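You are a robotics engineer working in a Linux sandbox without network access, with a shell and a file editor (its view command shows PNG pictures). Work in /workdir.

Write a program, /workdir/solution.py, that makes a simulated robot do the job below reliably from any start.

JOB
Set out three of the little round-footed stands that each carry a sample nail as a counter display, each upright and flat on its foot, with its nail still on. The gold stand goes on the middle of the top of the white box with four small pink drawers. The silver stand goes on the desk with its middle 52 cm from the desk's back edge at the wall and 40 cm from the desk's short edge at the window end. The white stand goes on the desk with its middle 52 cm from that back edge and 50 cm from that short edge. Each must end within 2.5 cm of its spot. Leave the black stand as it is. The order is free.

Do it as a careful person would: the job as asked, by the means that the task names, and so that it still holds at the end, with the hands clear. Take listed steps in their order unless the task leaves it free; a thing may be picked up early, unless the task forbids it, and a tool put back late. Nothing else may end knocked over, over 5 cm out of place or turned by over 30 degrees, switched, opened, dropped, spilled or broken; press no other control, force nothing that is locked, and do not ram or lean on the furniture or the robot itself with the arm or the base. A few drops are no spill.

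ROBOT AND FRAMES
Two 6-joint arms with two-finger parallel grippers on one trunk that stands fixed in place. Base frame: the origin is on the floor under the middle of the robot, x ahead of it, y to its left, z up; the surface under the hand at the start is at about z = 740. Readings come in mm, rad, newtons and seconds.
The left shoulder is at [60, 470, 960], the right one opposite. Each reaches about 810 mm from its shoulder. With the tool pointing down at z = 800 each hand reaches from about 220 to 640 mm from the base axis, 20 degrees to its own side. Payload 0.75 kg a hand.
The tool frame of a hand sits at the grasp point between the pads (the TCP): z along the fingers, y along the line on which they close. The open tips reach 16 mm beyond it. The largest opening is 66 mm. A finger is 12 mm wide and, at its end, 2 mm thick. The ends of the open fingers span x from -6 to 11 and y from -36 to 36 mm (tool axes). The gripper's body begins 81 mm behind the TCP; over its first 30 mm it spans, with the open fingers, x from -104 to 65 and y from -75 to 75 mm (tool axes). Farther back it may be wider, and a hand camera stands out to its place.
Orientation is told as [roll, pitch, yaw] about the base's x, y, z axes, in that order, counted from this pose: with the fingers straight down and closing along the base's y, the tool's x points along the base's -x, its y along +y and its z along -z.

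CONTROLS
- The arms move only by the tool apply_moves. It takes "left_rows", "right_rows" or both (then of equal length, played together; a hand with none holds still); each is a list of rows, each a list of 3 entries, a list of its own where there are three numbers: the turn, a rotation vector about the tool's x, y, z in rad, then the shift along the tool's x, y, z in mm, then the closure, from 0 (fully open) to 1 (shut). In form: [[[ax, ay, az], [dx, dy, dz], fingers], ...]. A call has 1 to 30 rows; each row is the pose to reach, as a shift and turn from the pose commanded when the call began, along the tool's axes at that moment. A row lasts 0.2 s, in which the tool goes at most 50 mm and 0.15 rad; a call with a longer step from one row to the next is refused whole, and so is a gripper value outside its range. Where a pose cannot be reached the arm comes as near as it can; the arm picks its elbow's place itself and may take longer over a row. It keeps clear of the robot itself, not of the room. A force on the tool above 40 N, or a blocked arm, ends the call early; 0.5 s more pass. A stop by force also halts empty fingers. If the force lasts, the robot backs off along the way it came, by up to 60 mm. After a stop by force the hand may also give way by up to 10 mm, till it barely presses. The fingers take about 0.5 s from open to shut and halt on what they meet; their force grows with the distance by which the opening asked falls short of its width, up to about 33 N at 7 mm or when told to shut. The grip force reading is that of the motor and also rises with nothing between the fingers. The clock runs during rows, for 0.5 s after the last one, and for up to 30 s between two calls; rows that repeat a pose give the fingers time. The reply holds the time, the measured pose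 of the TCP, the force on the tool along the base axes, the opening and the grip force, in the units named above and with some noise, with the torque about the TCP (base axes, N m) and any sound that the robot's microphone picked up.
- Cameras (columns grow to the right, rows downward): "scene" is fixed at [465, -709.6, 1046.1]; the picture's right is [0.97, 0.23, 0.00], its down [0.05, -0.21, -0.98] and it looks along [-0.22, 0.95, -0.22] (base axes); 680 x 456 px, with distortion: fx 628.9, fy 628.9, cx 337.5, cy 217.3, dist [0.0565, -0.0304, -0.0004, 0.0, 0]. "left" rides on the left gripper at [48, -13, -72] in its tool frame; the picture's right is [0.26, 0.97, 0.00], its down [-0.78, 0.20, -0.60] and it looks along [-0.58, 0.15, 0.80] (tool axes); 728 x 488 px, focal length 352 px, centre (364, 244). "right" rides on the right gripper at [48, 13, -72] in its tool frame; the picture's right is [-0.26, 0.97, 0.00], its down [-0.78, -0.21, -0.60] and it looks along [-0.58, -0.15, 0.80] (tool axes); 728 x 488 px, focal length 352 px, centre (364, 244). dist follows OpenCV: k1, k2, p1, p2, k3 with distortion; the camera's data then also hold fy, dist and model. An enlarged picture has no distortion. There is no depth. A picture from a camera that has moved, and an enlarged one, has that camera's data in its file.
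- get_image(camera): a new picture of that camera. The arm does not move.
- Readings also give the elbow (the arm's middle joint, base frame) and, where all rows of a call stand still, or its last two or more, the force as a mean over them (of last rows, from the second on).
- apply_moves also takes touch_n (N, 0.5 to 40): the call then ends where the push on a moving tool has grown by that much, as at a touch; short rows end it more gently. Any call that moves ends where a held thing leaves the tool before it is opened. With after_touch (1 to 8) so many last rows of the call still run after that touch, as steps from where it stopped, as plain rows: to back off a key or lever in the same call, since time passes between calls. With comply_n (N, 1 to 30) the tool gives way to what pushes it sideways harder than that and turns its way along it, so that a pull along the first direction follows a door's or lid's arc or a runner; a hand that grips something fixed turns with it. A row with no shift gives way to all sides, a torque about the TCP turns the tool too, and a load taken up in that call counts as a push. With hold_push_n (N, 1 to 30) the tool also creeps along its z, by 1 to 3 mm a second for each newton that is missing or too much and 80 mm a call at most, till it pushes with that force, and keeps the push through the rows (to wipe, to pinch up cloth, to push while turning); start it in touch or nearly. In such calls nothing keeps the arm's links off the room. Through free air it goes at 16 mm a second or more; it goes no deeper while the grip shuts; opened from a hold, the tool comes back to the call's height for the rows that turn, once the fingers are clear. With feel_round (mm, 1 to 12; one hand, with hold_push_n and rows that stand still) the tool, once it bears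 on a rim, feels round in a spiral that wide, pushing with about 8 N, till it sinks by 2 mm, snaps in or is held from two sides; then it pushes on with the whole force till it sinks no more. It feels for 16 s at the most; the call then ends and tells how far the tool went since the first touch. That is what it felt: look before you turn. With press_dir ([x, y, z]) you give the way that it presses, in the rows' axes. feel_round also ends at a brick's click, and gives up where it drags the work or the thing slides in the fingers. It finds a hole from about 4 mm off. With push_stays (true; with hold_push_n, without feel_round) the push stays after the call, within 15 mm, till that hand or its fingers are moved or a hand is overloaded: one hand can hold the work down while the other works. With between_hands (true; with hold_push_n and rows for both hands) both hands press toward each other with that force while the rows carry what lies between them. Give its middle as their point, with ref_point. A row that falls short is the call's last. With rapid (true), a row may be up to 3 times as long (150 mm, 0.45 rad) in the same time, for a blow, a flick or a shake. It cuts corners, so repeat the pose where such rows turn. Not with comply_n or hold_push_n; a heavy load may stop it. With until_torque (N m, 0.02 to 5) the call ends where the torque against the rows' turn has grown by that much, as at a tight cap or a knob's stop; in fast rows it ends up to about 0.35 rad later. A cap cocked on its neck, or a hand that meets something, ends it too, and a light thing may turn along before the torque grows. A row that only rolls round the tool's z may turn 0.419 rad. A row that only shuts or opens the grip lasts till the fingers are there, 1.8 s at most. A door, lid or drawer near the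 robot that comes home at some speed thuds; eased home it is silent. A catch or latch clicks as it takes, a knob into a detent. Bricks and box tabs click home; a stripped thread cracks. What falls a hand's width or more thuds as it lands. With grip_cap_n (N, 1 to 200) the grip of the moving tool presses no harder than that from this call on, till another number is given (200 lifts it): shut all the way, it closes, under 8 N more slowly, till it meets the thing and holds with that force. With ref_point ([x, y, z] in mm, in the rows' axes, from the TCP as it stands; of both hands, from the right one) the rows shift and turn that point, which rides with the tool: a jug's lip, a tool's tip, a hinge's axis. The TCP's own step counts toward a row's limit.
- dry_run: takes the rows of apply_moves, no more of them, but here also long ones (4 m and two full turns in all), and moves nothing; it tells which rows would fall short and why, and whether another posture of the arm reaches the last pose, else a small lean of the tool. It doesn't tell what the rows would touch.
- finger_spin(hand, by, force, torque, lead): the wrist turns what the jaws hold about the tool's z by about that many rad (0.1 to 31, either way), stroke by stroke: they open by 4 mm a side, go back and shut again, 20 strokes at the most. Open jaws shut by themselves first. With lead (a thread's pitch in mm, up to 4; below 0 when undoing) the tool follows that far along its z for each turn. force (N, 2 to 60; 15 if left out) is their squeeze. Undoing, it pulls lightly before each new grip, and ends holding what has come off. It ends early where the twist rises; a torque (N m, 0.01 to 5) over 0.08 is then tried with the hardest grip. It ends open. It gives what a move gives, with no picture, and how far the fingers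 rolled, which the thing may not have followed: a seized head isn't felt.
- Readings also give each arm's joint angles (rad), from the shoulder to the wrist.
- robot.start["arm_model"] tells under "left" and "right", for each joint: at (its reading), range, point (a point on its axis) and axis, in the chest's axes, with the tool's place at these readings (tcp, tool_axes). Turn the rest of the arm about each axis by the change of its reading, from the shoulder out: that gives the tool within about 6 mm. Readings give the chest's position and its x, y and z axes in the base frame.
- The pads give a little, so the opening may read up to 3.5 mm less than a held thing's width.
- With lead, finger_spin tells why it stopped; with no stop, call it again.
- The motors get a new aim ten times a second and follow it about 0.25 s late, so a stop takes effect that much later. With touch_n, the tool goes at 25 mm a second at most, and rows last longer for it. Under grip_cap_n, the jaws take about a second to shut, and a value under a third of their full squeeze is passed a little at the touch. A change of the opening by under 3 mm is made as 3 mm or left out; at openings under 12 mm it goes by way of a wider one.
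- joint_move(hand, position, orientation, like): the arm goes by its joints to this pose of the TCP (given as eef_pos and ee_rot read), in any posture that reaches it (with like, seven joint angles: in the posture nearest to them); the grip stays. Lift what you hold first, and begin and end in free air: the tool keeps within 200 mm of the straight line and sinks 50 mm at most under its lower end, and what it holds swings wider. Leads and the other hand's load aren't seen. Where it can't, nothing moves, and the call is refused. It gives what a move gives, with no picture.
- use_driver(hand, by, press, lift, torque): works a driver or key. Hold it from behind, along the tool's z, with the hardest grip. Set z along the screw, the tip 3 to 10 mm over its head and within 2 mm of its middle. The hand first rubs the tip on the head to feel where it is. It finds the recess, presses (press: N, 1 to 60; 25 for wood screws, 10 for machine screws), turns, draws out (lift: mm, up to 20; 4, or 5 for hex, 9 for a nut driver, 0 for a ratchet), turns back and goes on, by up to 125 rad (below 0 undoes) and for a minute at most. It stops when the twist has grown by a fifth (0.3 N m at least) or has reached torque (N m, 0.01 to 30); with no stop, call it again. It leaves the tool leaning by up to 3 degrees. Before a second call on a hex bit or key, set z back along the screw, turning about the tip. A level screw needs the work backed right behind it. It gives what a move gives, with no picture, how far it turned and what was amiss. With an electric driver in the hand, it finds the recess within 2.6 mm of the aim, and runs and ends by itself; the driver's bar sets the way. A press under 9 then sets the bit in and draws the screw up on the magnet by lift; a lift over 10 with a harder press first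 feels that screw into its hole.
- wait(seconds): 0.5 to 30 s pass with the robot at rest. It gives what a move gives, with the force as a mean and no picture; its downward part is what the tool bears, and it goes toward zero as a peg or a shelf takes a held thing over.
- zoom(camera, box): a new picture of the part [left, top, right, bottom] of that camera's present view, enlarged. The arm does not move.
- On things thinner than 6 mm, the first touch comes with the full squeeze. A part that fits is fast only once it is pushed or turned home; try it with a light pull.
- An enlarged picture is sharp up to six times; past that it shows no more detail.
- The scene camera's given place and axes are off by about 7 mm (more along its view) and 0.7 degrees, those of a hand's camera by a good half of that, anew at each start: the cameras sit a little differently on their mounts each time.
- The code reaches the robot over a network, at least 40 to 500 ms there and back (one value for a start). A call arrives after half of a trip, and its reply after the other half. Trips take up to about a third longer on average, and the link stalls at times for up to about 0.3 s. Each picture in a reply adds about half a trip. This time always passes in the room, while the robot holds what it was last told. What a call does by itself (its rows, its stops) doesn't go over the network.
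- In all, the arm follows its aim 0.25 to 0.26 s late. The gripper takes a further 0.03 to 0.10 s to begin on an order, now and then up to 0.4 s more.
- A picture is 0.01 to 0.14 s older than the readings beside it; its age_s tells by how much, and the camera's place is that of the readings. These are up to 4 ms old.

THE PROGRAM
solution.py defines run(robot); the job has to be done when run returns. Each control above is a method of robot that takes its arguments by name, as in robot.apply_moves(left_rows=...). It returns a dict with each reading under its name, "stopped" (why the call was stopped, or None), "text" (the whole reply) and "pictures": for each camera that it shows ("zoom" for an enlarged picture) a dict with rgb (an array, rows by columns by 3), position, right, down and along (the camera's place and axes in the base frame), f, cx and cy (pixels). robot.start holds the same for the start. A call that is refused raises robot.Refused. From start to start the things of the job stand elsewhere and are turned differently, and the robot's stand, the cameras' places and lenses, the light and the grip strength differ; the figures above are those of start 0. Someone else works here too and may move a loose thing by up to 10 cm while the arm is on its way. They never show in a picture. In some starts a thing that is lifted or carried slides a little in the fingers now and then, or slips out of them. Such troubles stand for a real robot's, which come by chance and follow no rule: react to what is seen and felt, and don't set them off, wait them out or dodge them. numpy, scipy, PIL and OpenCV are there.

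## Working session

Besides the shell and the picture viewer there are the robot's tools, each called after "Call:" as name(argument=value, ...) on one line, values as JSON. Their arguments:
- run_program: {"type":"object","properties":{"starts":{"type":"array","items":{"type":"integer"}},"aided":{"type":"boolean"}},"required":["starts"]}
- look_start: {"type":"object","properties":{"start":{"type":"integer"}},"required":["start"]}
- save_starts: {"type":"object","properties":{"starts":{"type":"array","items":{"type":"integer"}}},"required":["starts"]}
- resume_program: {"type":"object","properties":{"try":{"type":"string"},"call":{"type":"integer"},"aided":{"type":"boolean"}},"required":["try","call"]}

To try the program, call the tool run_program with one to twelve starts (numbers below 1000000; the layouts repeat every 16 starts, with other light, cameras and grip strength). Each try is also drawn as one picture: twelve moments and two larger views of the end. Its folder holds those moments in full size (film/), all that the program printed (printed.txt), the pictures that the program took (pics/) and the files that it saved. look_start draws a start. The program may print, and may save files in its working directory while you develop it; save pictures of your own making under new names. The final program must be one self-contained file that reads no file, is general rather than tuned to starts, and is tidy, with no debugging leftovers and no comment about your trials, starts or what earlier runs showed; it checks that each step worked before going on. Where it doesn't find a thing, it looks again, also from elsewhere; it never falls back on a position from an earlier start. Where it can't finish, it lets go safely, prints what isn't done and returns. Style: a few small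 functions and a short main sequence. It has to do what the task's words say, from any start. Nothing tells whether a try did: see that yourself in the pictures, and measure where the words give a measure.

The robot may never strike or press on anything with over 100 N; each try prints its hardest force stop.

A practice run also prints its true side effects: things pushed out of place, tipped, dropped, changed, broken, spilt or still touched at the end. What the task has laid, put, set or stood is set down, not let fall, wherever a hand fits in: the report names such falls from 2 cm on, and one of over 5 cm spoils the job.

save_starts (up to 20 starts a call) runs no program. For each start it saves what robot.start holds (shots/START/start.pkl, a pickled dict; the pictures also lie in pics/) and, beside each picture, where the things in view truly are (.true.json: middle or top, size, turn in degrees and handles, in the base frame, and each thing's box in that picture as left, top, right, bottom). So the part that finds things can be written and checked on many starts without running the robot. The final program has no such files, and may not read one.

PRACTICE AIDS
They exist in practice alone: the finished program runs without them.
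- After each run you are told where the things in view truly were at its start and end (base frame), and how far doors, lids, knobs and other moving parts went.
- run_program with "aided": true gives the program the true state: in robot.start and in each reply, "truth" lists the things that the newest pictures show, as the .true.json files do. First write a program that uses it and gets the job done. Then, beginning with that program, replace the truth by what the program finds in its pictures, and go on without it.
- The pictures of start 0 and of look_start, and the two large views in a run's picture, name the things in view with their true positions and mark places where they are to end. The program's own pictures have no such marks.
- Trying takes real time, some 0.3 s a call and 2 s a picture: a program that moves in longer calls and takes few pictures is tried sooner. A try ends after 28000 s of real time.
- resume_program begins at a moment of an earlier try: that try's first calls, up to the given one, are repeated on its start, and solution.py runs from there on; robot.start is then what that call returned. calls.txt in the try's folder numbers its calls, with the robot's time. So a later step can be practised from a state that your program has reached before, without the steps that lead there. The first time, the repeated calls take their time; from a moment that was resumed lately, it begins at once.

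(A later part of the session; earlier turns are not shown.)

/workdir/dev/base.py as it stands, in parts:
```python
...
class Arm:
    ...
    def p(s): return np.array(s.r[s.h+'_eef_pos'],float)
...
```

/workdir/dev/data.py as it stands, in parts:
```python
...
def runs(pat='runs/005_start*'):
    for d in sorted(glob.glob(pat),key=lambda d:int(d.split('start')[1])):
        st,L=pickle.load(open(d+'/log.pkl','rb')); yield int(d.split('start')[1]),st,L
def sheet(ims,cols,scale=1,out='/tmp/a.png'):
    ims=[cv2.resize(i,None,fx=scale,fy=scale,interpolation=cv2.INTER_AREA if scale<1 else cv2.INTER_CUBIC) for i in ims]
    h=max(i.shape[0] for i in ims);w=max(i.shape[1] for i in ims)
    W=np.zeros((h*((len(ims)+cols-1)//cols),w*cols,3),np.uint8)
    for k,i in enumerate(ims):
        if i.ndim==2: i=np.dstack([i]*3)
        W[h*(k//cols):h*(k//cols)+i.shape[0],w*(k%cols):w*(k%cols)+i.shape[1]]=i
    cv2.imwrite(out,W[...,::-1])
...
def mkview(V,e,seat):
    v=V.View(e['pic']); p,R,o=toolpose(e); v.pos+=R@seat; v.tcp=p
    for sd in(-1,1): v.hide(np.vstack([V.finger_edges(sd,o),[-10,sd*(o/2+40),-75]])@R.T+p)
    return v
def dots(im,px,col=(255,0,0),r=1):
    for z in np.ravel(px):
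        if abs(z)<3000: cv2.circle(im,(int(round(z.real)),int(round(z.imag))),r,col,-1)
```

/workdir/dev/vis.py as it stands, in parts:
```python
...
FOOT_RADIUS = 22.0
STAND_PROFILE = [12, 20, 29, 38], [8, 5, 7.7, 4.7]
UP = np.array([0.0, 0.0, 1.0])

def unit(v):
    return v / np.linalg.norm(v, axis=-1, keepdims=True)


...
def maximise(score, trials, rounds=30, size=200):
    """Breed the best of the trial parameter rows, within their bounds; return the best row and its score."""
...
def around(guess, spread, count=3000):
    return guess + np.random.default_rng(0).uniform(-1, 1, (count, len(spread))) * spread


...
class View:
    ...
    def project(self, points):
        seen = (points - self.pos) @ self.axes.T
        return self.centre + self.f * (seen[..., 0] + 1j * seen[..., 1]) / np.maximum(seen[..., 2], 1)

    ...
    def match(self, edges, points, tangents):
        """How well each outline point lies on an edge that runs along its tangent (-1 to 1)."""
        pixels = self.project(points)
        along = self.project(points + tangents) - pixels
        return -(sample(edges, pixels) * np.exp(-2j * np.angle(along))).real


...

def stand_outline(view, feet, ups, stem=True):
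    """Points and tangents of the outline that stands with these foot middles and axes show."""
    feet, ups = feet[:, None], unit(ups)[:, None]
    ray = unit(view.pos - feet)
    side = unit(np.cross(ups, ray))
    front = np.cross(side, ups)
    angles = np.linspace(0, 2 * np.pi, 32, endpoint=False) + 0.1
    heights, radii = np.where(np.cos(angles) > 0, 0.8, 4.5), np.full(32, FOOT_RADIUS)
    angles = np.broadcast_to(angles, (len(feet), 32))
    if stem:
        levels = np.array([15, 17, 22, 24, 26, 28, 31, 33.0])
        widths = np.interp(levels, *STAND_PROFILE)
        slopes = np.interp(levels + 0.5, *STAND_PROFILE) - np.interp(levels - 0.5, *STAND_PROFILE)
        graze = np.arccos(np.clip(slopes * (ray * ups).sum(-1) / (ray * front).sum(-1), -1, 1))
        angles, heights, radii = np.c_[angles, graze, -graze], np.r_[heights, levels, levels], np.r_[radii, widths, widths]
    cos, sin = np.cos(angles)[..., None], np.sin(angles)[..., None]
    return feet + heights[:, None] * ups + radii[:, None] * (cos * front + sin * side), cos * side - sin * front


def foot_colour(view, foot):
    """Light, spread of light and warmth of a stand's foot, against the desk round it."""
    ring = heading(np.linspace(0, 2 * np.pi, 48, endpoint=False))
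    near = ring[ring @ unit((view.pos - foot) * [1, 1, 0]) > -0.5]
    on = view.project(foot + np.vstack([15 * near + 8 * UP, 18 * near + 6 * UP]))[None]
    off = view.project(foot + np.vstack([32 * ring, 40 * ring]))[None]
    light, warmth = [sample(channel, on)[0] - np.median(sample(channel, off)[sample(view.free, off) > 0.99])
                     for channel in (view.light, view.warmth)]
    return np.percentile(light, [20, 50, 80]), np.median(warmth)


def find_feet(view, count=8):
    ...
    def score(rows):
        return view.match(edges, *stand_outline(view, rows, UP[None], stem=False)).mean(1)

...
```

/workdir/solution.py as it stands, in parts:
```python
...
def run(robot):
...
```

View /tmp/a.png

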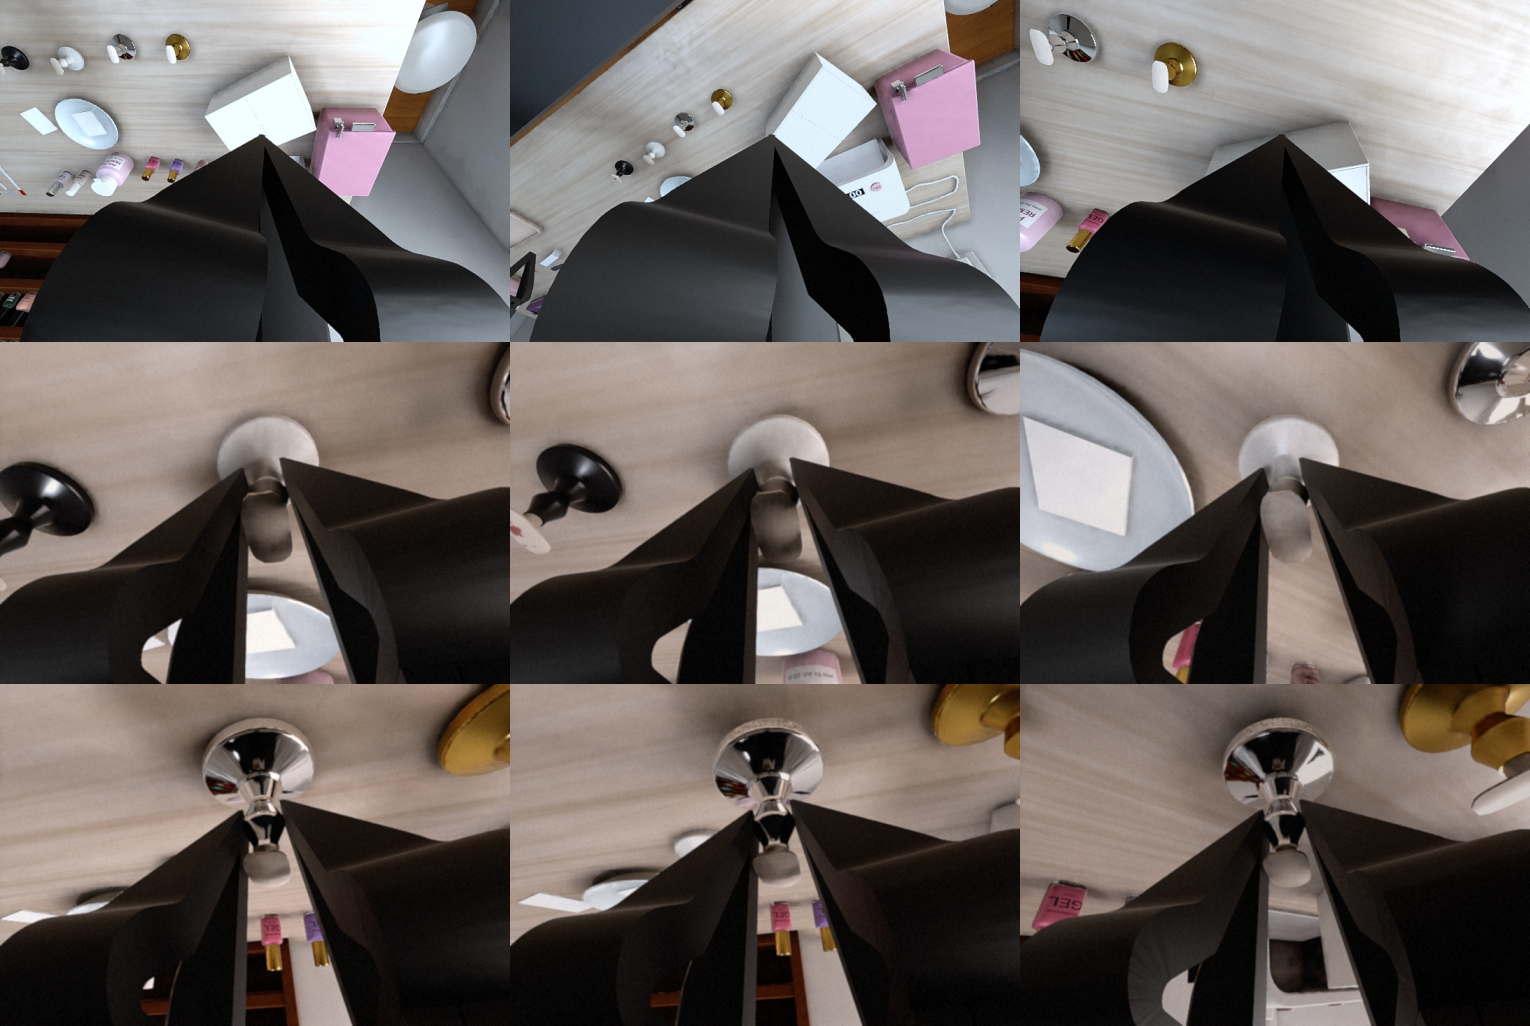

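```bash
cd /workdir && cat >> dev/vis.py <<'E'


def fit_stand(view, guess, spread):
    """Foot middle and axis of the stand near the guess, and how well its outline fits."""
    pose = np.r_[guess, 0, 0, 1]
    for blur, limits in (3, [*spread, 0, 0, 0]), (1.3, [4, 4, min(spread[2], 6), 0.14, 0.14, 0]):
        edges = view.edges(blur)
        pose, fit = maximise(lambda rows: view.match(edges, *stand_outline(view, rows[:, :3], rows[:, 3:], blur < 2)).mean(1),
                             around(pose, limits))
    return pose[:3], unit(pose[3:]), view.match(edges, *stand_outline(view, pose[None, :3], pose[None, 3:], False)).mean()


def nail_outline(rows, top):
    """Points and tangents of nails given as rows of yaw, half width, half length and shift."""
    angles = np.linspace(0, 2 * np.pi, 40, endpoint=False)
    along, across = np.cos(angles), np.sign(np.sin(angles)) * abs(np.sin(angles)) ** 0.5
    flat = (rows[:, 2:3] * along + 1j * rows[:, 1:2] * across) * np.exp(1j * rows[:, :1])
    points = top + rows[:, None, 3:] + np.stack([flat.real, flat.imag, 0 * flat.real - 3 * across ** 2], -1)
    return points, 0.1 * (np.roll(points, -1, 1) - np.roll(points, 1, 1))


def fit_nail(view, foot, up):
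    edges = view.edges(1.3)
    return maximise(lambda rows: view.match(edges, *nail_outline(rows, foot + 44 * up)).mean(1),
                    around([0, 6.2, 13, 0, 0, 0], [1.8, 1.2, 1.5, 3, 3, 0], 8000))
E
cat > dev/t_stand.py <<'E'
import sys; sys.path.insert(0,'dev')
from data import *
import vis as V,time
np.set_printoptions(suppress=True,linewidth=200)
S=pickle.load(open('dev/seat.pkl','rb')); ims=[]
for s,st,L in runs():
    for n in('gold','silver','white'):
        out=[]
        for e in L:
            if n not in e['tag']: continue
            v=mkview(V,e,S[s,e['hand']]); P=np.r_[e['known'][n+' practice stand']['centre'][:2],740]
            t=time.time(); f,u,sc=V.fit_stand(v,P,[28,28,14]); nl,ns=V.fit_nail(v,f,u)
            out.append('%5.1f %5.1f %5.1f t%3d %3d %.2f n%4d %.2f'%(*(f+29*u-P-[0,0,29]),*np.degrees(u[:2]),sc,np.degrees(nl[0]),ns))
            im=e['pic']['rgb'].copy(); dots(im,v.project(V.stand_outline(v,f[None],u[None])[0]),(0,255,0),1); dots(im,v.project(V.nail_outline(nl[None],f+44*u)[0]),(255,0,0),1)
            c=v.project(f+22*u); ims.append(cv2.getRectSubPix(im,(190,220),(c.real,c.imag)))
        print('%2d'%s,n[0],' | '.join(out))
print(time.time()-t)
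sheet(ims[:60],12,.8); sheet(ims[60:],12,.8,'/tmp/b.png')
E
python3 dev/t_stand.py
```

```text
 1 g   2.7  -3.7  -6.6 t -7  -1 0.75 n  -7 0.53 |   2.2  -3.0  -6.9 t -7   1 0.65 n  -8 0.45 |  -1.6  -1.2  -4.3 t -7   5 0.52 n   6 0.43 |  -3.0  -7.5  -3.3 t -6  -6 0.57 n  21 0.32
 1 s   3.8   2.1  -6.2 t -4  -7 0.58 n  -1 0.41 |   6.4  10.7  -5.2 t  0   1 0.54 n  -3 0.52 |  -6.7  10.0   6.6 t  0   2 0.48 n   2 0.42 |  -1.8   7.8  -0.9 t -2  -2 0.45 n -13 0.35
 1 w   2.3   5.8  -1.4 t -7   3 0.78 n   3 0.57 |   5.0   8.6   1.0 t  1   0 0.63 n   3 0.49 |  -1.1   7.3   2.1 t -2   0 0.65 n   2 0.50 |   1.6   9.8   1.2 t  2   2 0.51 n   5 0.39
 2 g  -0.3  -2.2  -2.1 t -6   0 0.58 n  -6 0.42 |  -1.1  -2.4  -1.9 t -7   0 0.64 n  -6 0.40 |   2.8  -6.0  -0.6 t  2  -4 0.65 n   0 0.38 |  -3.1  -5.7  -1.1 t -7  -3 0.58 n -82 0.40
 2 s  -6.4  -6.9  -6.3 t -7  -2 0.58 n -89 0.28 |  -3.5  -7.1  -6.8 t -5  -2 0.57 n   6 0.37 |   5.4  -6.8  -3.1 t  5  -1 0.62 n  -1 0.45 |   4.1  -7.3  -0.5 t  3  -2 0.56 n  -3 0.36
 2 w  -7.8  -7.1  -0.4 t -7  -5 0.70 n   1 0.35 |   2.5 -14.9  -5.6 t -2   2 0.53 n -11 0.28 |  10.6 -16.4  -3.8 t  2   0 0.63 n  -5 0.35 |  14.3 -17.4  -6.6 t  2  -4 0.54 n -59 0.42
 3 g  -1.6  -0.1  -4.8 t -7   6 0.67 n  12 0.42 |   1.6  -4.0  -0.1 t  3   2 0.60 n   5 0.62 |  -1.5  -5.0  -0.6 t  0   0 0.70 n   7 0.46 |  -2.3  -4.3  -0.1 t  0   0 0.63 n  10 0.42
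 3 s   2.3  -0.6  -5.2 t -7   0 0.54 n   3 0.49 |   6.8  -2.5  -0.9 t  1  -5 0.44 n  -6 0.46 |   5.6  -4.4  -0.7 t  3  -7 0.44 n  -5 0.39 |  -2.9   1.0   4.6 t -2   2 0.46 n  -3 0.42
 3 w   1.5  -0.1  -2.6 t -6   1 0.75 n   3 0.36 |   2.4   2.5   1.8 t -2  -1 0.63 n   3 0.44 |  -0.0   2.2   1.1 t -2   0 0.63 n  69 0.25 |  -0.5   2.2   2.0 t -1   0 0.59 n  89 0.34
 5 g   2.6   9.0  -4.8 t -7  -6 0.68 n  -9 0.49 |  10.6   5.9   0.7 t  0  -2 0.73 n   1 0.51 |   7.8   4.0   1.0 t -1  -2 0.72 n  -8 0.40 |   6.4   2.8   1.3 t -2  -2 0.75 n -23 0.33
 5 s  -5.3  -0.6  -2.0 t -6   0 0.50 n  -9 0.42 |   2.3  -5.0   0.9 t  5  -5 0.47 n  -4 0.53 |  -4.5  -1.6  11.2 t  1  -6 0.42 n  -4 0.44 |  -3.3   1.7   7.6 t  0   5 0.42 n   1 0.29
 5 w  -5.0  -1.8   0.8 t -5  -5 0.71 n  -8 0.46 |   0.2  -2.5   0.1 t -1   0 0.66 n   0 0.44 |   0.9  -1.2   1.5 t -1   0 0.65 n  -7 0.30 |   1.0  -0.8   2.2 t -1   0 0.57 n -82 0.33
 6 g   3.6   7.1  -7.6 t -7   7 0.67 n -23 0.41 |   7.8  -4.2  -2.0 t -1  -3 0.76 n  -6 0.45 |   3.1  -4.1  -2.2 t -4  -3 0.71 n -13 0.43 |   1.5  -3.4  -0.9 t -2  -1 0.73 n -10 0.44
 6 s   4.1  -5.6  -5.7 t  0  -7 0.62 n  -1 0.42 |  -4.6   1.4   6.6 t -1   0 0.46 n   5 0.50 |  -7.7   2.0   9.8 t -2   0 0.44 n   0 0.54 |   2.5   2.9   0.2 t  3   0 0.48 n -51 0.37
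 6 w  -1.1  -5.1  -0.9 t -7  -5 0.74 n  -5 0.42 |   2.1   2.0   0.6 t -3   0 0.55 n   7 0.35 |   0.5   2.7   1.2 t -3   0 0.52 n  -8 0.29 |   1.6   2.5   0.2 t -1   2 0.44 n  85 0.47
 7 g   2.1  -0.8  -6.0 t -7  -1 0.71 n  -4 0.44 |   1.3   3.1  -5.1 t -7   6 0.65 n -12 0.38 |   3.9  -5.3  -2.6 t  2  -7 0.64 n  42 0.31 |   1.5  -3.0  -2.6 t -1  -1 0.64 n  -4 0.45
 7 s  -0.5 -14.0  -6.1 t -4  -5 0.66 n  -9 0.33 |   3.6  -7.7   9.4 t  7  -1 0.43 n  -2 0.59 |  13.9  -5.2  -1.8 t  2   1 0.43 n -29 0.25 |  11.4  -3.4  -0.2 t  2   1 0.48 n -66 0.31
 7 w  -4.1  -8.8  -0.8 t -5   1 0.76 n   0 0.53 |  10.8  -6.6  -0.5 t  2   4 0.67 n   0 0.52 |   6.4  -5.3   1.2 t -1   1 0.61 n -11 0.31 |   5.7  -4.2   1.7 t -1   1 0.62 n  99 0.33
 8 g  -3.7  -3.0  -2.7 t -4  -7 0.67 n  -2 0.46 |   3.7   1.8  -2.1 t  6  -2 0.58 n   4 0.64 |   1.2   2.5  -1.7 t -1   0 0.70 n  -3 0.37 |   1.3   1.6  -1.5 t -2   0 0.67 n  -6 0.38
 8 s   8.0 -19.1  -2.5 t -6  -7 0.43 n  34 0.44 |  17.5  -8.6   0.5 t  3   5 0.44 n   2 0.53 |  12.1  -5.6   5.9 t  7   5 0.34 n   4 0.29 |   9.3  -6.1  -3.3 t  5   7 0.38 n  -4 0.37
 8 w   5.2 -19.9  -1.3 t -7  -7 0.71 n  20 0.47 |  13.9  -6.6  -0.1 t  2   7 0.64 n   1 0.49 |   7.4  -4.9   0.7 t -1   3 0.63 n   5 0.49 |   6.5  -3.4   0.5 t -2   4 0.53 n  -1 0.45
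11 g   4.3 -10.0  -5.7 t -7   0 0.76 n  -6 0.58 |   2.5  -7.4  -5.0 t -7   7 0.67 n   1 0.42 |  -3.2 -11.9  -4.6 t -7  -1 0.58 n  -9 0.41 |  -6.8 -10.6   3.4 t -7   0 0.49 n  -1 0.51
11 s   1.8   2.9  -6.0 t -7  -3 0.61 n   3 0.43 |   2.1   0.8  -4.4 t -6  -7 0.55 n  -7 0.36 |  -2.8   5.2   7.6 t -2   1 0.55 n  -2 0.54 |   2.0   7.0   3.0 t  4   4 0.52 n -97 0.31
11 w   1.7   0.9  -1.4 t -7  -4 0.74 n  -2 0.50 |   2.8  11.8   2.2 t  2   1 0.69 n   1 0.55 |  -4.6   9.6   2.8 t -2   0 0.59 n  -4 0.42 |  -5.1   8.9   3.0 t -1  -1 0.64 n  32 0.36
14 g   1.5  -6.0  -6.5 t -7  -7 0.71 n  -8 0.55 |   1.8  -9.5  -2.3 t -4  -3 0.64 n   2 0.32 |  -1.5  -7.3   0.3 t -2  -1 0.76 n  81 0.36 |  -3.0  -6.7   0.2 t -2  -1 0.77 n -21 0.41
14 s  -0.7  10.5  -6.5 t -7   5 0.54 n   1 0.41 |   5.7   7.1  -4.0 t  3  -3 0.51 n  -4 0.52 |  -5.6   6.4   8.2 t -3   0 0.47 n  -3 0.48 |   0.3   3.5  -5.2 t  4   6 0.38 n   3 0.28
14 w  -0.9   9.0  -0.2 t -7   3 0.77 n  -2 0.42 |  -3.7   9.5   1.0 t -2  -4 0.49 n   2 0.40 |  -4.0   7.2   0.3 t -2  -4 0.62 n  90 0.35 |  -4.8   6.1   1.3 t  0  -5 0.55 n  51 0.36
15 g   2.9 -14.3  -6.0 t -7  -7 0.70 n  19 0.40 |   1.2 -11.6  -7.2 t -7  -6 0.65 n -10 0.40 |   0.3  -5.9  -5.1 t -4   1 0.63 n  -5 0.49 |   1.5  -5.1  -4.3 t  0   1 0.58 n   3 0.44
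15 s  -6.1   0.0  -6.1 t -7  -2 0.59 n   4 0.38 |  -3.9  -1.0  -6.3 t -4  -2 0.58 n  -7 0.39 |  -3.8   2.2   7.8 t  0   7 0.51 n -50 0.27 |  -0.4  -1.7  -0.1 t  0   0 0.54 n  -4 0.40
15 w  -4.4   2.4  -0.9 t -3  -1 0.68 n   0 0.56 |   4.1  -6.9  -5.2 t  4  -2 0.64 n  -2 0.54 |   0.6  -6.2  -2.7 t -2   0 0.48 n  87 0.27 |  -0.1  -5.9  -0.2 t  0   0 0.60 n  42 0.37
0.23058128356933594
```

View /tmp/a.png

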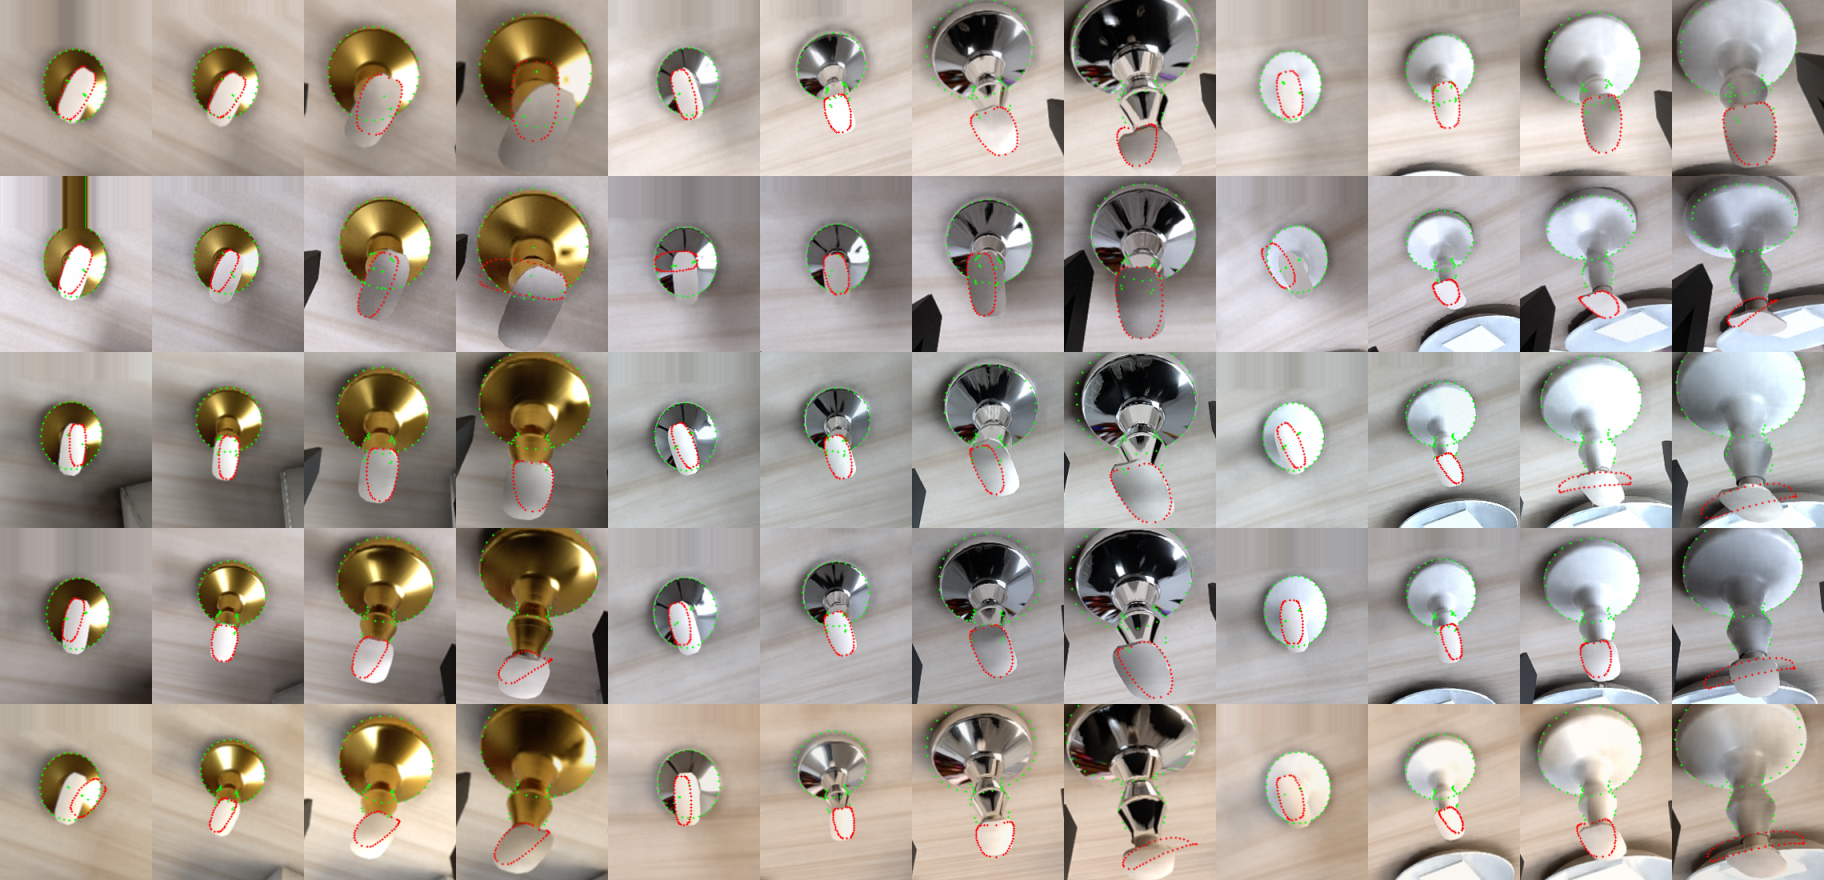

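```bash
cd /workdir && cat > /tmp/t.py <<'E'
import sys; sys.path.insert(0,'dev')
from data import *
import vis as V
S=pickle.load(open('dev/seat.pkl','rb')); ims=[]
for s,st,L in runs():
    for e in L:
        if (s,e['tag']) in((5,'at gold'),(6,'at silver'),(2,'at silver'),(2,'at gold'),(3,'at white'),(1,'at white')):
            n=e['tag'][3:]
            v=mkview(V,e,S[s,e['hand']]); P=np.r_[e['known'][n+' practice stand']['centre'][:2],740]
            f,u,sc=V.fit_stand(v,P,[28,28,14])
            c=v.project(f+22*u); c=complex(int(c.real),int(c.imag)); im=cv2.resize(cv2.getRectSubPix(e['pic']['rgb'],(181,251),(c.real,c.imag)),None,fx=3,fy=3,interpolation=cv2.INTER_CUBIC)
            dots(im,(v.project(V.stand_outline(v,f[None],u[None])[0])-c+90+125j)*3+1+1j,(0,255,0),1); ims.append(im)
sheet(ims,3)
E
python3 /tmp/t.py
```

```text
(no output)
```

View /tmp/a.png

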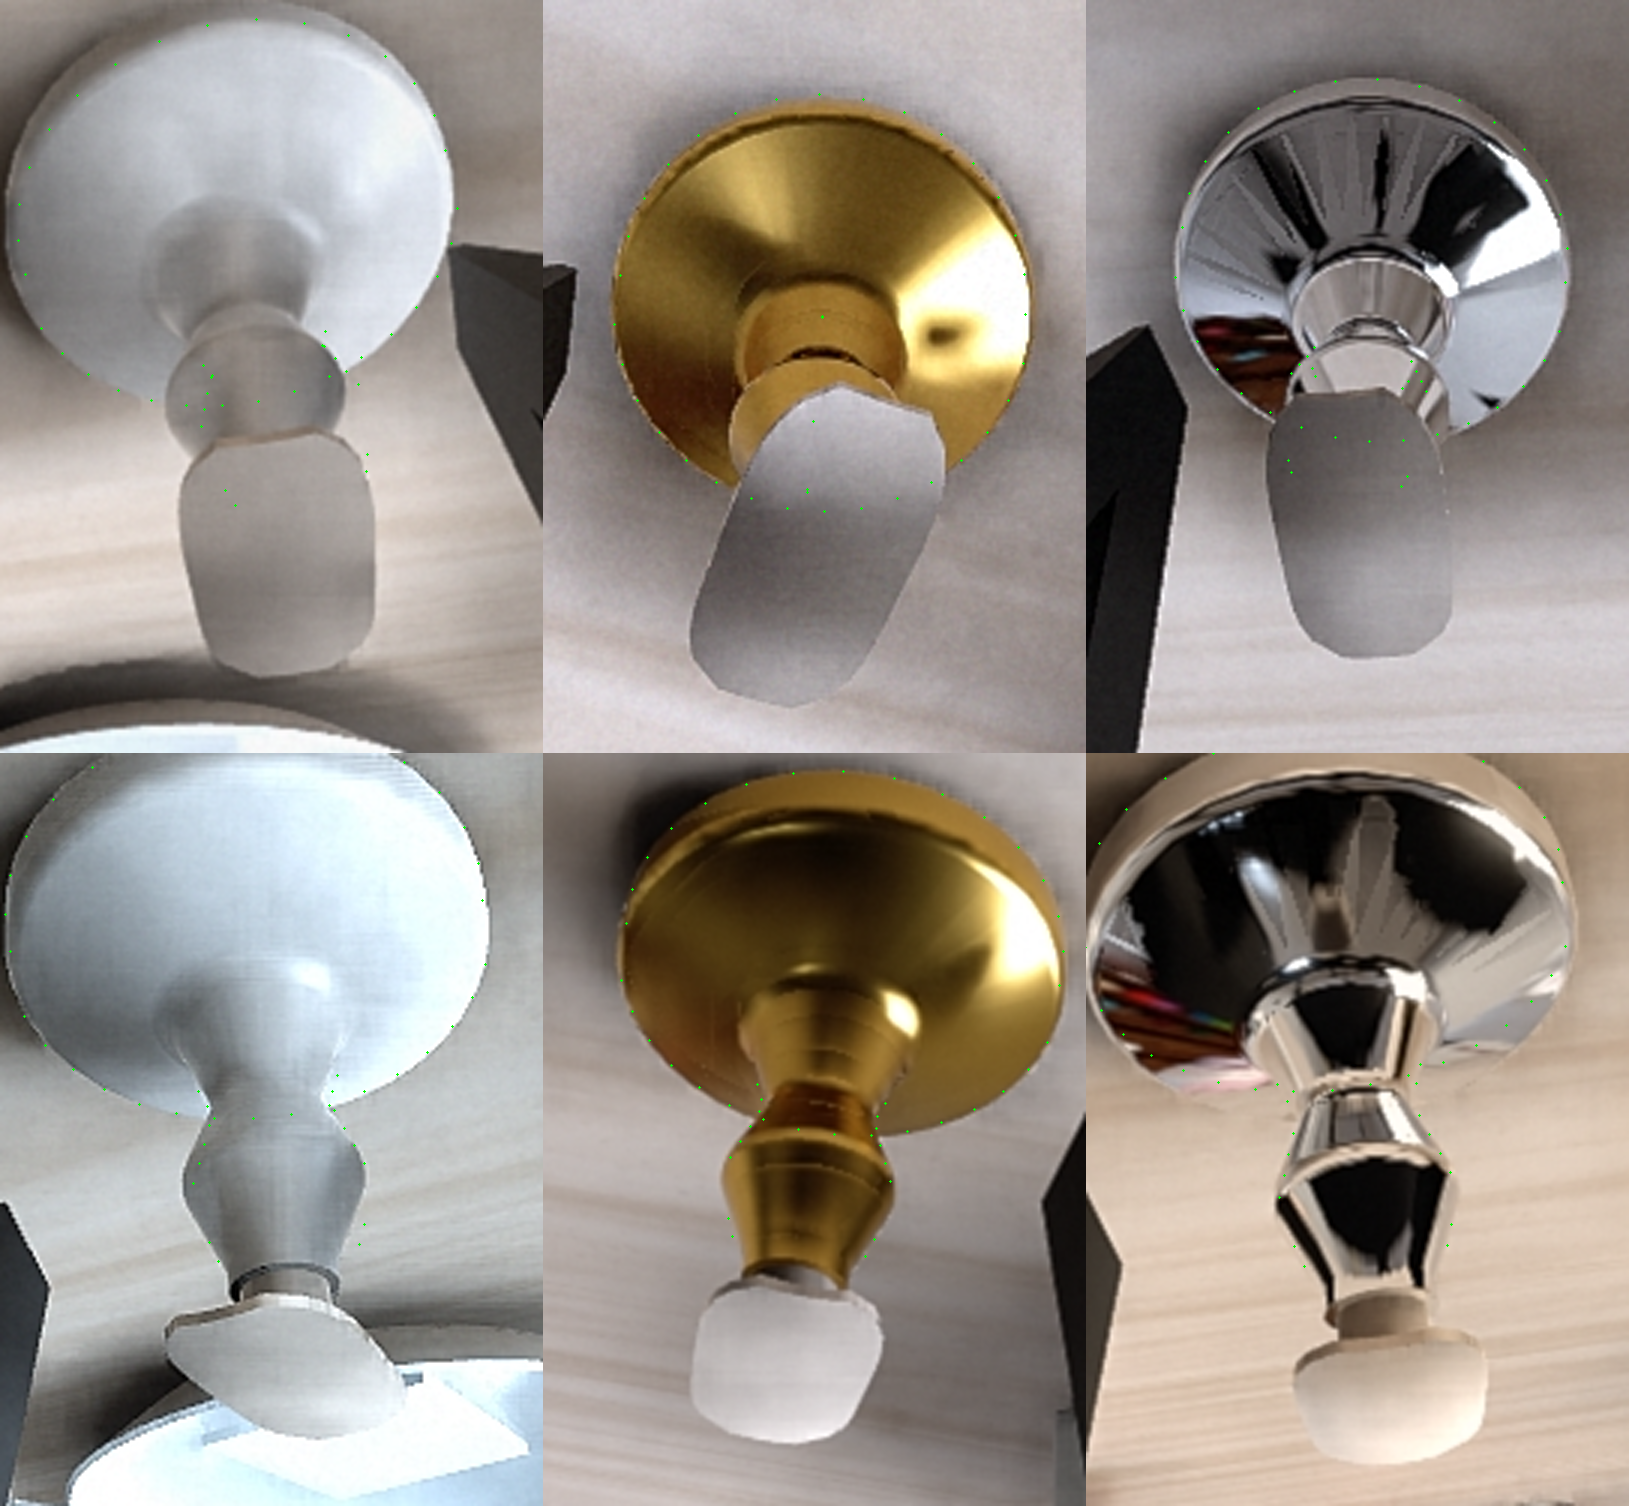

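```bash
cd /workdir && python3 - <<'E'
s=open('dev/vis.py').read()
a=s.index('def stand_outline'); b=s.index('def foot_colour')
s=s[:a]+'''def arc_marks(arcs):
    """Rows of height, radius and bearing (from the side that faces the camera) along the arcs."""
    return np.array([(z, r, a) for z, r, first, last, count in arcs for a in np.radians(np.linspace(first, last, count))])


def stem_marks(ray):
    """Marks where a line of sight grazes the stem."""
    marks = []
    for (z0, r0, *_), (z1, r1, *_) in zip(STEM_ARCS, STEM_ARCS[1:]):
        graze = (r1 - r0) / (z1 - z0) * ray[2] / np.hypot(*ray[:2])
        if abs(graze) < 0.45:
            marks += [(z0 + t * (z1 - z0), r0 + t * (r1 - r0), side * np.arccos(graze))
                      for t in (0.2, 0.5, 0.8) for side in (-1, 1)]
    return np.reshape(marks, (-1, 3))


def stand_outline(view, marks, feet, ups=UP[None]):
    """Points and tangents of the marks on stands with these foot middles and axes."""
    feet, ups = feet[:, None], unit(ups)[:, None]
    side = unit(np.cross(ups, view.pos - feet))
    front = np.cross(side, ups)
    height, radius, bearing = marks.T[..., None]
    cos, sin = np.cos(bearing), np.sin(bearing)
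    return feet + height * ups + radius * (cos * front + sin * side), 0.1 * (cos * side - sin * front)


'''+s[b:]
s=s.replace("STAND_PROFILE = [12, 20, 29, 38], [8, 5, 7.7, 4.7]\n",'''FOOT_ARCS = [[0.5, 22, -85, 85, 16], [5.5, 21, -70, 70, 10], [4.5, 21.7, 95, 150, 7], [4.5, 21.7, -150, -95, 7]]
STEM_ARCS = [[11.5, 8.3, -90, 90, 7], [20, 5, -50, 50, 3], [28, 7.7, -105, 105, 10], [39, 4.5, 0, 0, 0]]
''')
s=s.replace("stand_outline(view, rows, UP[None], stem=False)","stand_outline(view, arc_marks(FOOT_ARCS), rows)")
a=s.index('def fit_stand'); b=s.index('def nail_outline')
s=s[:a]+'''def fit_stand(view, foot, across, deep):
    """Foot middle and axis of the stand near this foot place, and how well its outline fits."""
    ray = unit(view.pos - foot)
    side = unit(np.cross(UP, ray))
    basis = np.array([side, np.cross(side, ray), ray])
    marks = np.vstack([arc_marks(FOOT_ARCS + STEM_ARCS), stem_marks(ray)])
    size = view.f / np.linalg.norm(view.pos - foot)
    pose = np.r_[0, 0, 0, UP]

    def score(rows):
        outline = stand_outline(view, marks, foot + rows[:, :3] @ basis, rows[:, 3:])
        return view.match(edges, *outline).mean(1) - 2 * (rows[:, 3:5] ** 2).sum(1)

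    for blur, spread in (size, [across, across, deep, 0, 0, 0]), (1.5, [2, 2, min(deep, 7), 0.12, 0.12, 0]):
        edges = view.edges(blur)
        pose, fit = maximise(score, around(pose, spread, 6000))
    return foot + pose[:3] @ basis, unit(pose[3:]), fit


'''+s[b:]
open('dev/vis.py','w').write(s)
E
cat > dev/t_model.py <<'E'
import sys; sys.path.insert(0,'dev')
from data import *
import vis as V,time
np.set_printoptions(suppress=True,linewidth=200)
S=pickle.load(open('dev/seat.pkl','rb')); D=[]
for s,st,L in runs():
    for e in L:
        if e['tag'][:2] in('at','ne'):
            n=e['tag'].split()[1]; v=mkview(V,e,S[s,e['hand']]); D.append([v,np.r_[e['known'][n+' practice stand']['centre'][:2],740],v.edges(1.3).astype(np.complex64)])
def total(P):
    return np.mean([v.match(E,*V.stand_outline(v,np.vstack([V.arc_marks(V.FOOT_ARCS+V.STEM_ARCS),V.stem_marks(v.pos-g)]),f[None],u[None])).mean() for (v,g,E),(f,u,_) in zip(D,P)])
for it in range(4):
    P=[V.fit_stand(v,g,20,14) for v,g,E in D]
    for arcs in [V.FOOT_ARCS[1:2],V.FOOT_ARCS[2:]]+[[a] for a in V.STEM_ARCS]:
        z,r=arcs[0][:2]; best=[]
        for dz in(-1.2,-.6,-.3,0,.3,.6,1.2):
            for dr in(-.4,-.2,0,.2,.4):
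                for a in arcs: a[:2]=z+dz,r+dr
                best.append((total(P),round(z+dz,1),round(r+dr,1)))
        for a in arcs: a[:2]=max(best)[1:]
    print(it,max(best)[0],[a[:2] for a in V.FOOT_ARCS+V.STEM_ARCS],'mean tilt',np.degrees(np.mean([p[1] for p in P],0)[:2]),np.mean([p[0]-d[1] for p,d in zip(P,D)],0),flush=True)
E
time python3 dev/t_model.py
```

```text
0 0.4910640386154156 [[0.5, 22], [6.1, 21.2], [4.5, 21.7], [4.5, 21.7], [12.7, 8.7], [19.7, 4.6], [28, 7.7], [37.8, 4.1]] mean tilt [-1.60610532  0.41197018] [ 0.89608704 -0.9831208   1.97381056]
1 0.5093026005793346 [[0.5, 22], [6.7, 21.6], [4.5, 21.7], [4.5, 21.7], [12.7, 8.5], [19.7, 4.6], [28, 7.7], [36.6, 3.7]] mean tilt [-1.63301102  0.05624345] [ 1.23708972 -0.98837936  1.46699683]
2 0.5255656021417082 [[0.5, 22], [5.5, 22.0], [4.5, 21.7], [4.5, 21.7], [12.7, 8.5], [19.4, 4.4], [28, 7.7], [36.9, 3.3]] mean tilt [-1.86859089 -0.04119927] [ 1.17825407 -1.03798972  1.68312422]
3 0.5518017223964887 [[0.5, 22], [5.5, 22.0], [4.5, 21.7], [4.5, 21.7], [12.4, 8.3], [19.4, 4.4], [28, 7.7], [37.5, 2.9]] mean tilt [-1.71053512 -0.11967249] [ 1.507817   -1.06517488  1.17107599]
real	1m23.798s
user	1m20.713s
sys	0m3.992s
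```

```bash
cd /workdir && python3 - <<'E'
import re
s=open('dev/vis.py').read()
s=re.sub(r"FOOT_ARCS = .*\nSTEM_ARCS = .*\n",'''FOOT_ARCS = [[0.5, 22, -85, 85, 16], [5.3, 22, -70, 70, 10], [5, 21.8, 95, 150, 7], [5, 21.8, -150, -95, 7]]
STEM_ARCS = [[12.4, 8.3, -90, 90, 7], [19.4, 4.4, -50, 50, 3], [27.5, 7.2, -105, 105, 10], [37.5, 3.5, 0, 0, 0]]
''',s)
open('dev/vis.py','w').write(s)
E
sed -i 's/for arcs in \[V.FOOT_ARCS\[1:2\]/for arcs in [V.FOOT_ARCS[:1],V.FOOT_ARCS[1:2]/' dev/t_model.py; python3 dev/t_model.py
sed -i 's/V.fit_stand(v,P,\[28,28,14\])/V.fit_stand(v,P,25,14)/; s/V.stand_outline(v,f\[None\],u\[None\])/V.stand_outline(v,np.vstack([V.arc_marks(V.FOOT_ARCS+V.STEM_ARCS),V.stem_marks(v.pos-P)]),f[None],u[None])/' /tmp/t.py dev/t_stand.py; sed -i 's/(0,255,0),1)/(0,255,0),2)/' /tmp/t.py; python3 /tmp/t.py
```

```text
0 0.533252270833904 [[0.5, 22], [5.3, 22], [5, 21.8], [5, 21.8], [12.4, 8.3], [19.4, 4.2], [27.5, 7.4], [36.3, 3.1]] mean tilt [-1.2790825   0.01809719] [ 1.72621237 -1.10734583  0.41464304]
1 0.5474768796430975 [[0.5, 22], [5.3, 22], [5, 21.8], [5, 21.8], [12.4, 8.3], [19.7, 4.4], [27.8, 7.6], [37.5, 2.7]] mean tilt [-0.99971682 -0.19664822] [ 1.89374612 -1.06111727  0.21364271]
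2 0.5510862779941575 [[0.5, 22], [5.3, 22], [5, 21.8], [5, 21.8], [12.4, 8.3], [19.7, 4.4], [27.8, 7.6], [38.1, 2.5]] mean tilt [-1.01196603 -0.19935971] [ 1.86266568 -1.04158741  0.21211131]
3 0.5510862779941575 [[0.5, 22], [5.3, 22], [5, 21.8], [5, 21.8], [12.4, 8.3], [19.7, 4.4], [27.8, 7.6], [38.7, 2.1]] mean tilt [-1.01196603 -0.19935971] [ 1.86266568 -1.04158741  0.21211131]
```

View /tmp/a.png

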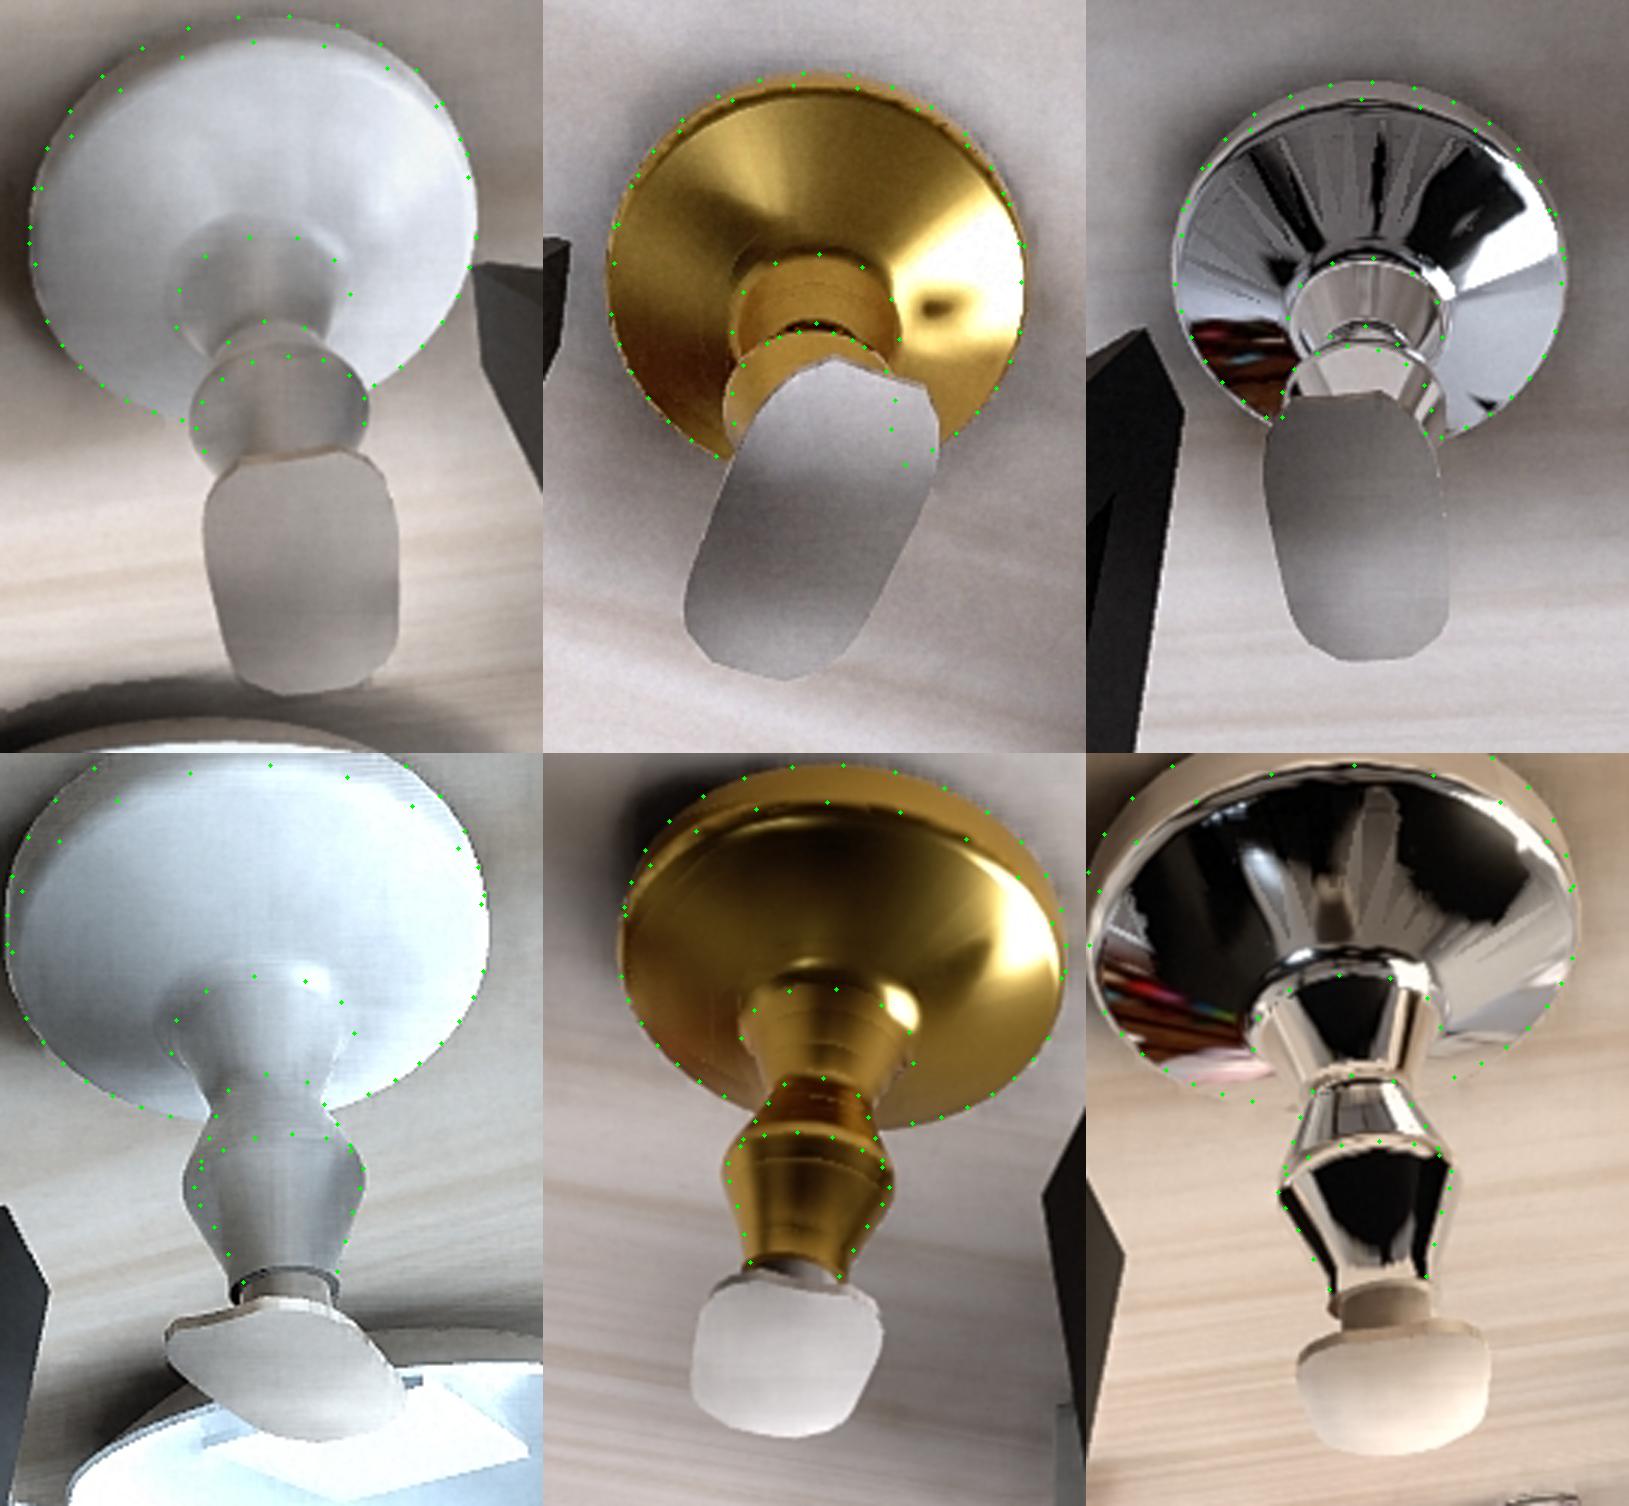

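```bash
cd /workdir && sed -i 's/^STEM_ARCS = .*/STEM_ARCS = [[12.4, 8.3, -90, 90, 7], [19.6, 4.5, -50, 50, 3], [27.8, 7.6, -105, 105, 10], [36.5, 3.8, 0, 0, 0]]/' dev/vis.py
cat > dev/t_nail.py <<'E'
import sys; sys.path.insert(0,'dev')
from data import *
import vis as V,time
np.set_printoptions(suppress=True,linewidth=200)
S=pickle.load(open('dev/seat.pkl','rb')); D=[]
for s,st,L in runs():
    for e in L:
        if e['tag'][:2] in('fa','ne','to'):
            n=e['tag'].split()[1]; v=mkview(V,e,S[s,e['hand']]); f,u,sc=V.fit_stand(v,np.r_[e['known'][n+' practice stand']['centre'][:2],740],25,14)
            D.append([v,f,u,v.edges(1.5).astype(np.complex64)])
def shape(r):
    t=np.linspace(0,2*np.pi,36,endpoint=False)+.05
    a,b,p,z,roll,pitch,x0,y0,arch,taper=r.T[...,None]
    c=np.sign(np.cos(t))*abs(np.cos(t))**p; s=np.sign(np.sin(t))*abs(np.sin(t))**p
    x=a*c; y=b*s*(1+taper*c)
    return np.stack([x+x0,y+y0,z+roll*y+pitch*x-arch*s*s],-1)
def sc(r):
    P=shape(r); T=.1*(np.roll(P,-1,1)-np.roll(P,1,1)); w=np.linalg.norm(T,axis=-1); w/=w.sum(1,keepdims=True)
    return np.mean([(w*v.match(E,f+P*[1,1,0]+P[...,2:]*u,T)).sum(1) for v,f,u,E in D],0)
r,val=V.maximise(sc,V.around([13.5,6.3,.65,43,0,0,0,0,2,0],[1.5,1,.2,3,.6,.25,2,1.5,2,.15],1500),rounds=50,size=100)
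print(np.round(r,2),val)
ims=[]
for v,f,u,E in D[:48]:
    P=shape(r[None]); im=np.uint8(v.rgb); dots(im,v.project(f+P*[1,1,0]+P[...,2:]*u),(255,0,0),0); c=v.project(f+25*u); ims.append(cv2.getRectSubPix(im,(110,150),(int(c.real)+.5,int(c.imag)+.5)))
sheet(ims,12,1.4)
E
time python3 dev/t_nail.py; python3 - <<'E'
import re,subprocess
s=open('dev/t_stand.py').read().replace("sheet(ims[:60],12,.8);","")
open('/tmp/t2.py','w').write(s)
print(re.sub(r' n *-?\d+ \d\.\d\d','',subprocess.run(['python3','/tmp/t2.py'],capture_output=True,text=True).stdout))
E
```

```text
[12.7   7.06  0.55 45.88  0.08  0.14  0.44  0.12  0.06 -0.01] 0.3360851632517683

real	0m21.032s
user	0m19.761s
sys	0m1.684s
```

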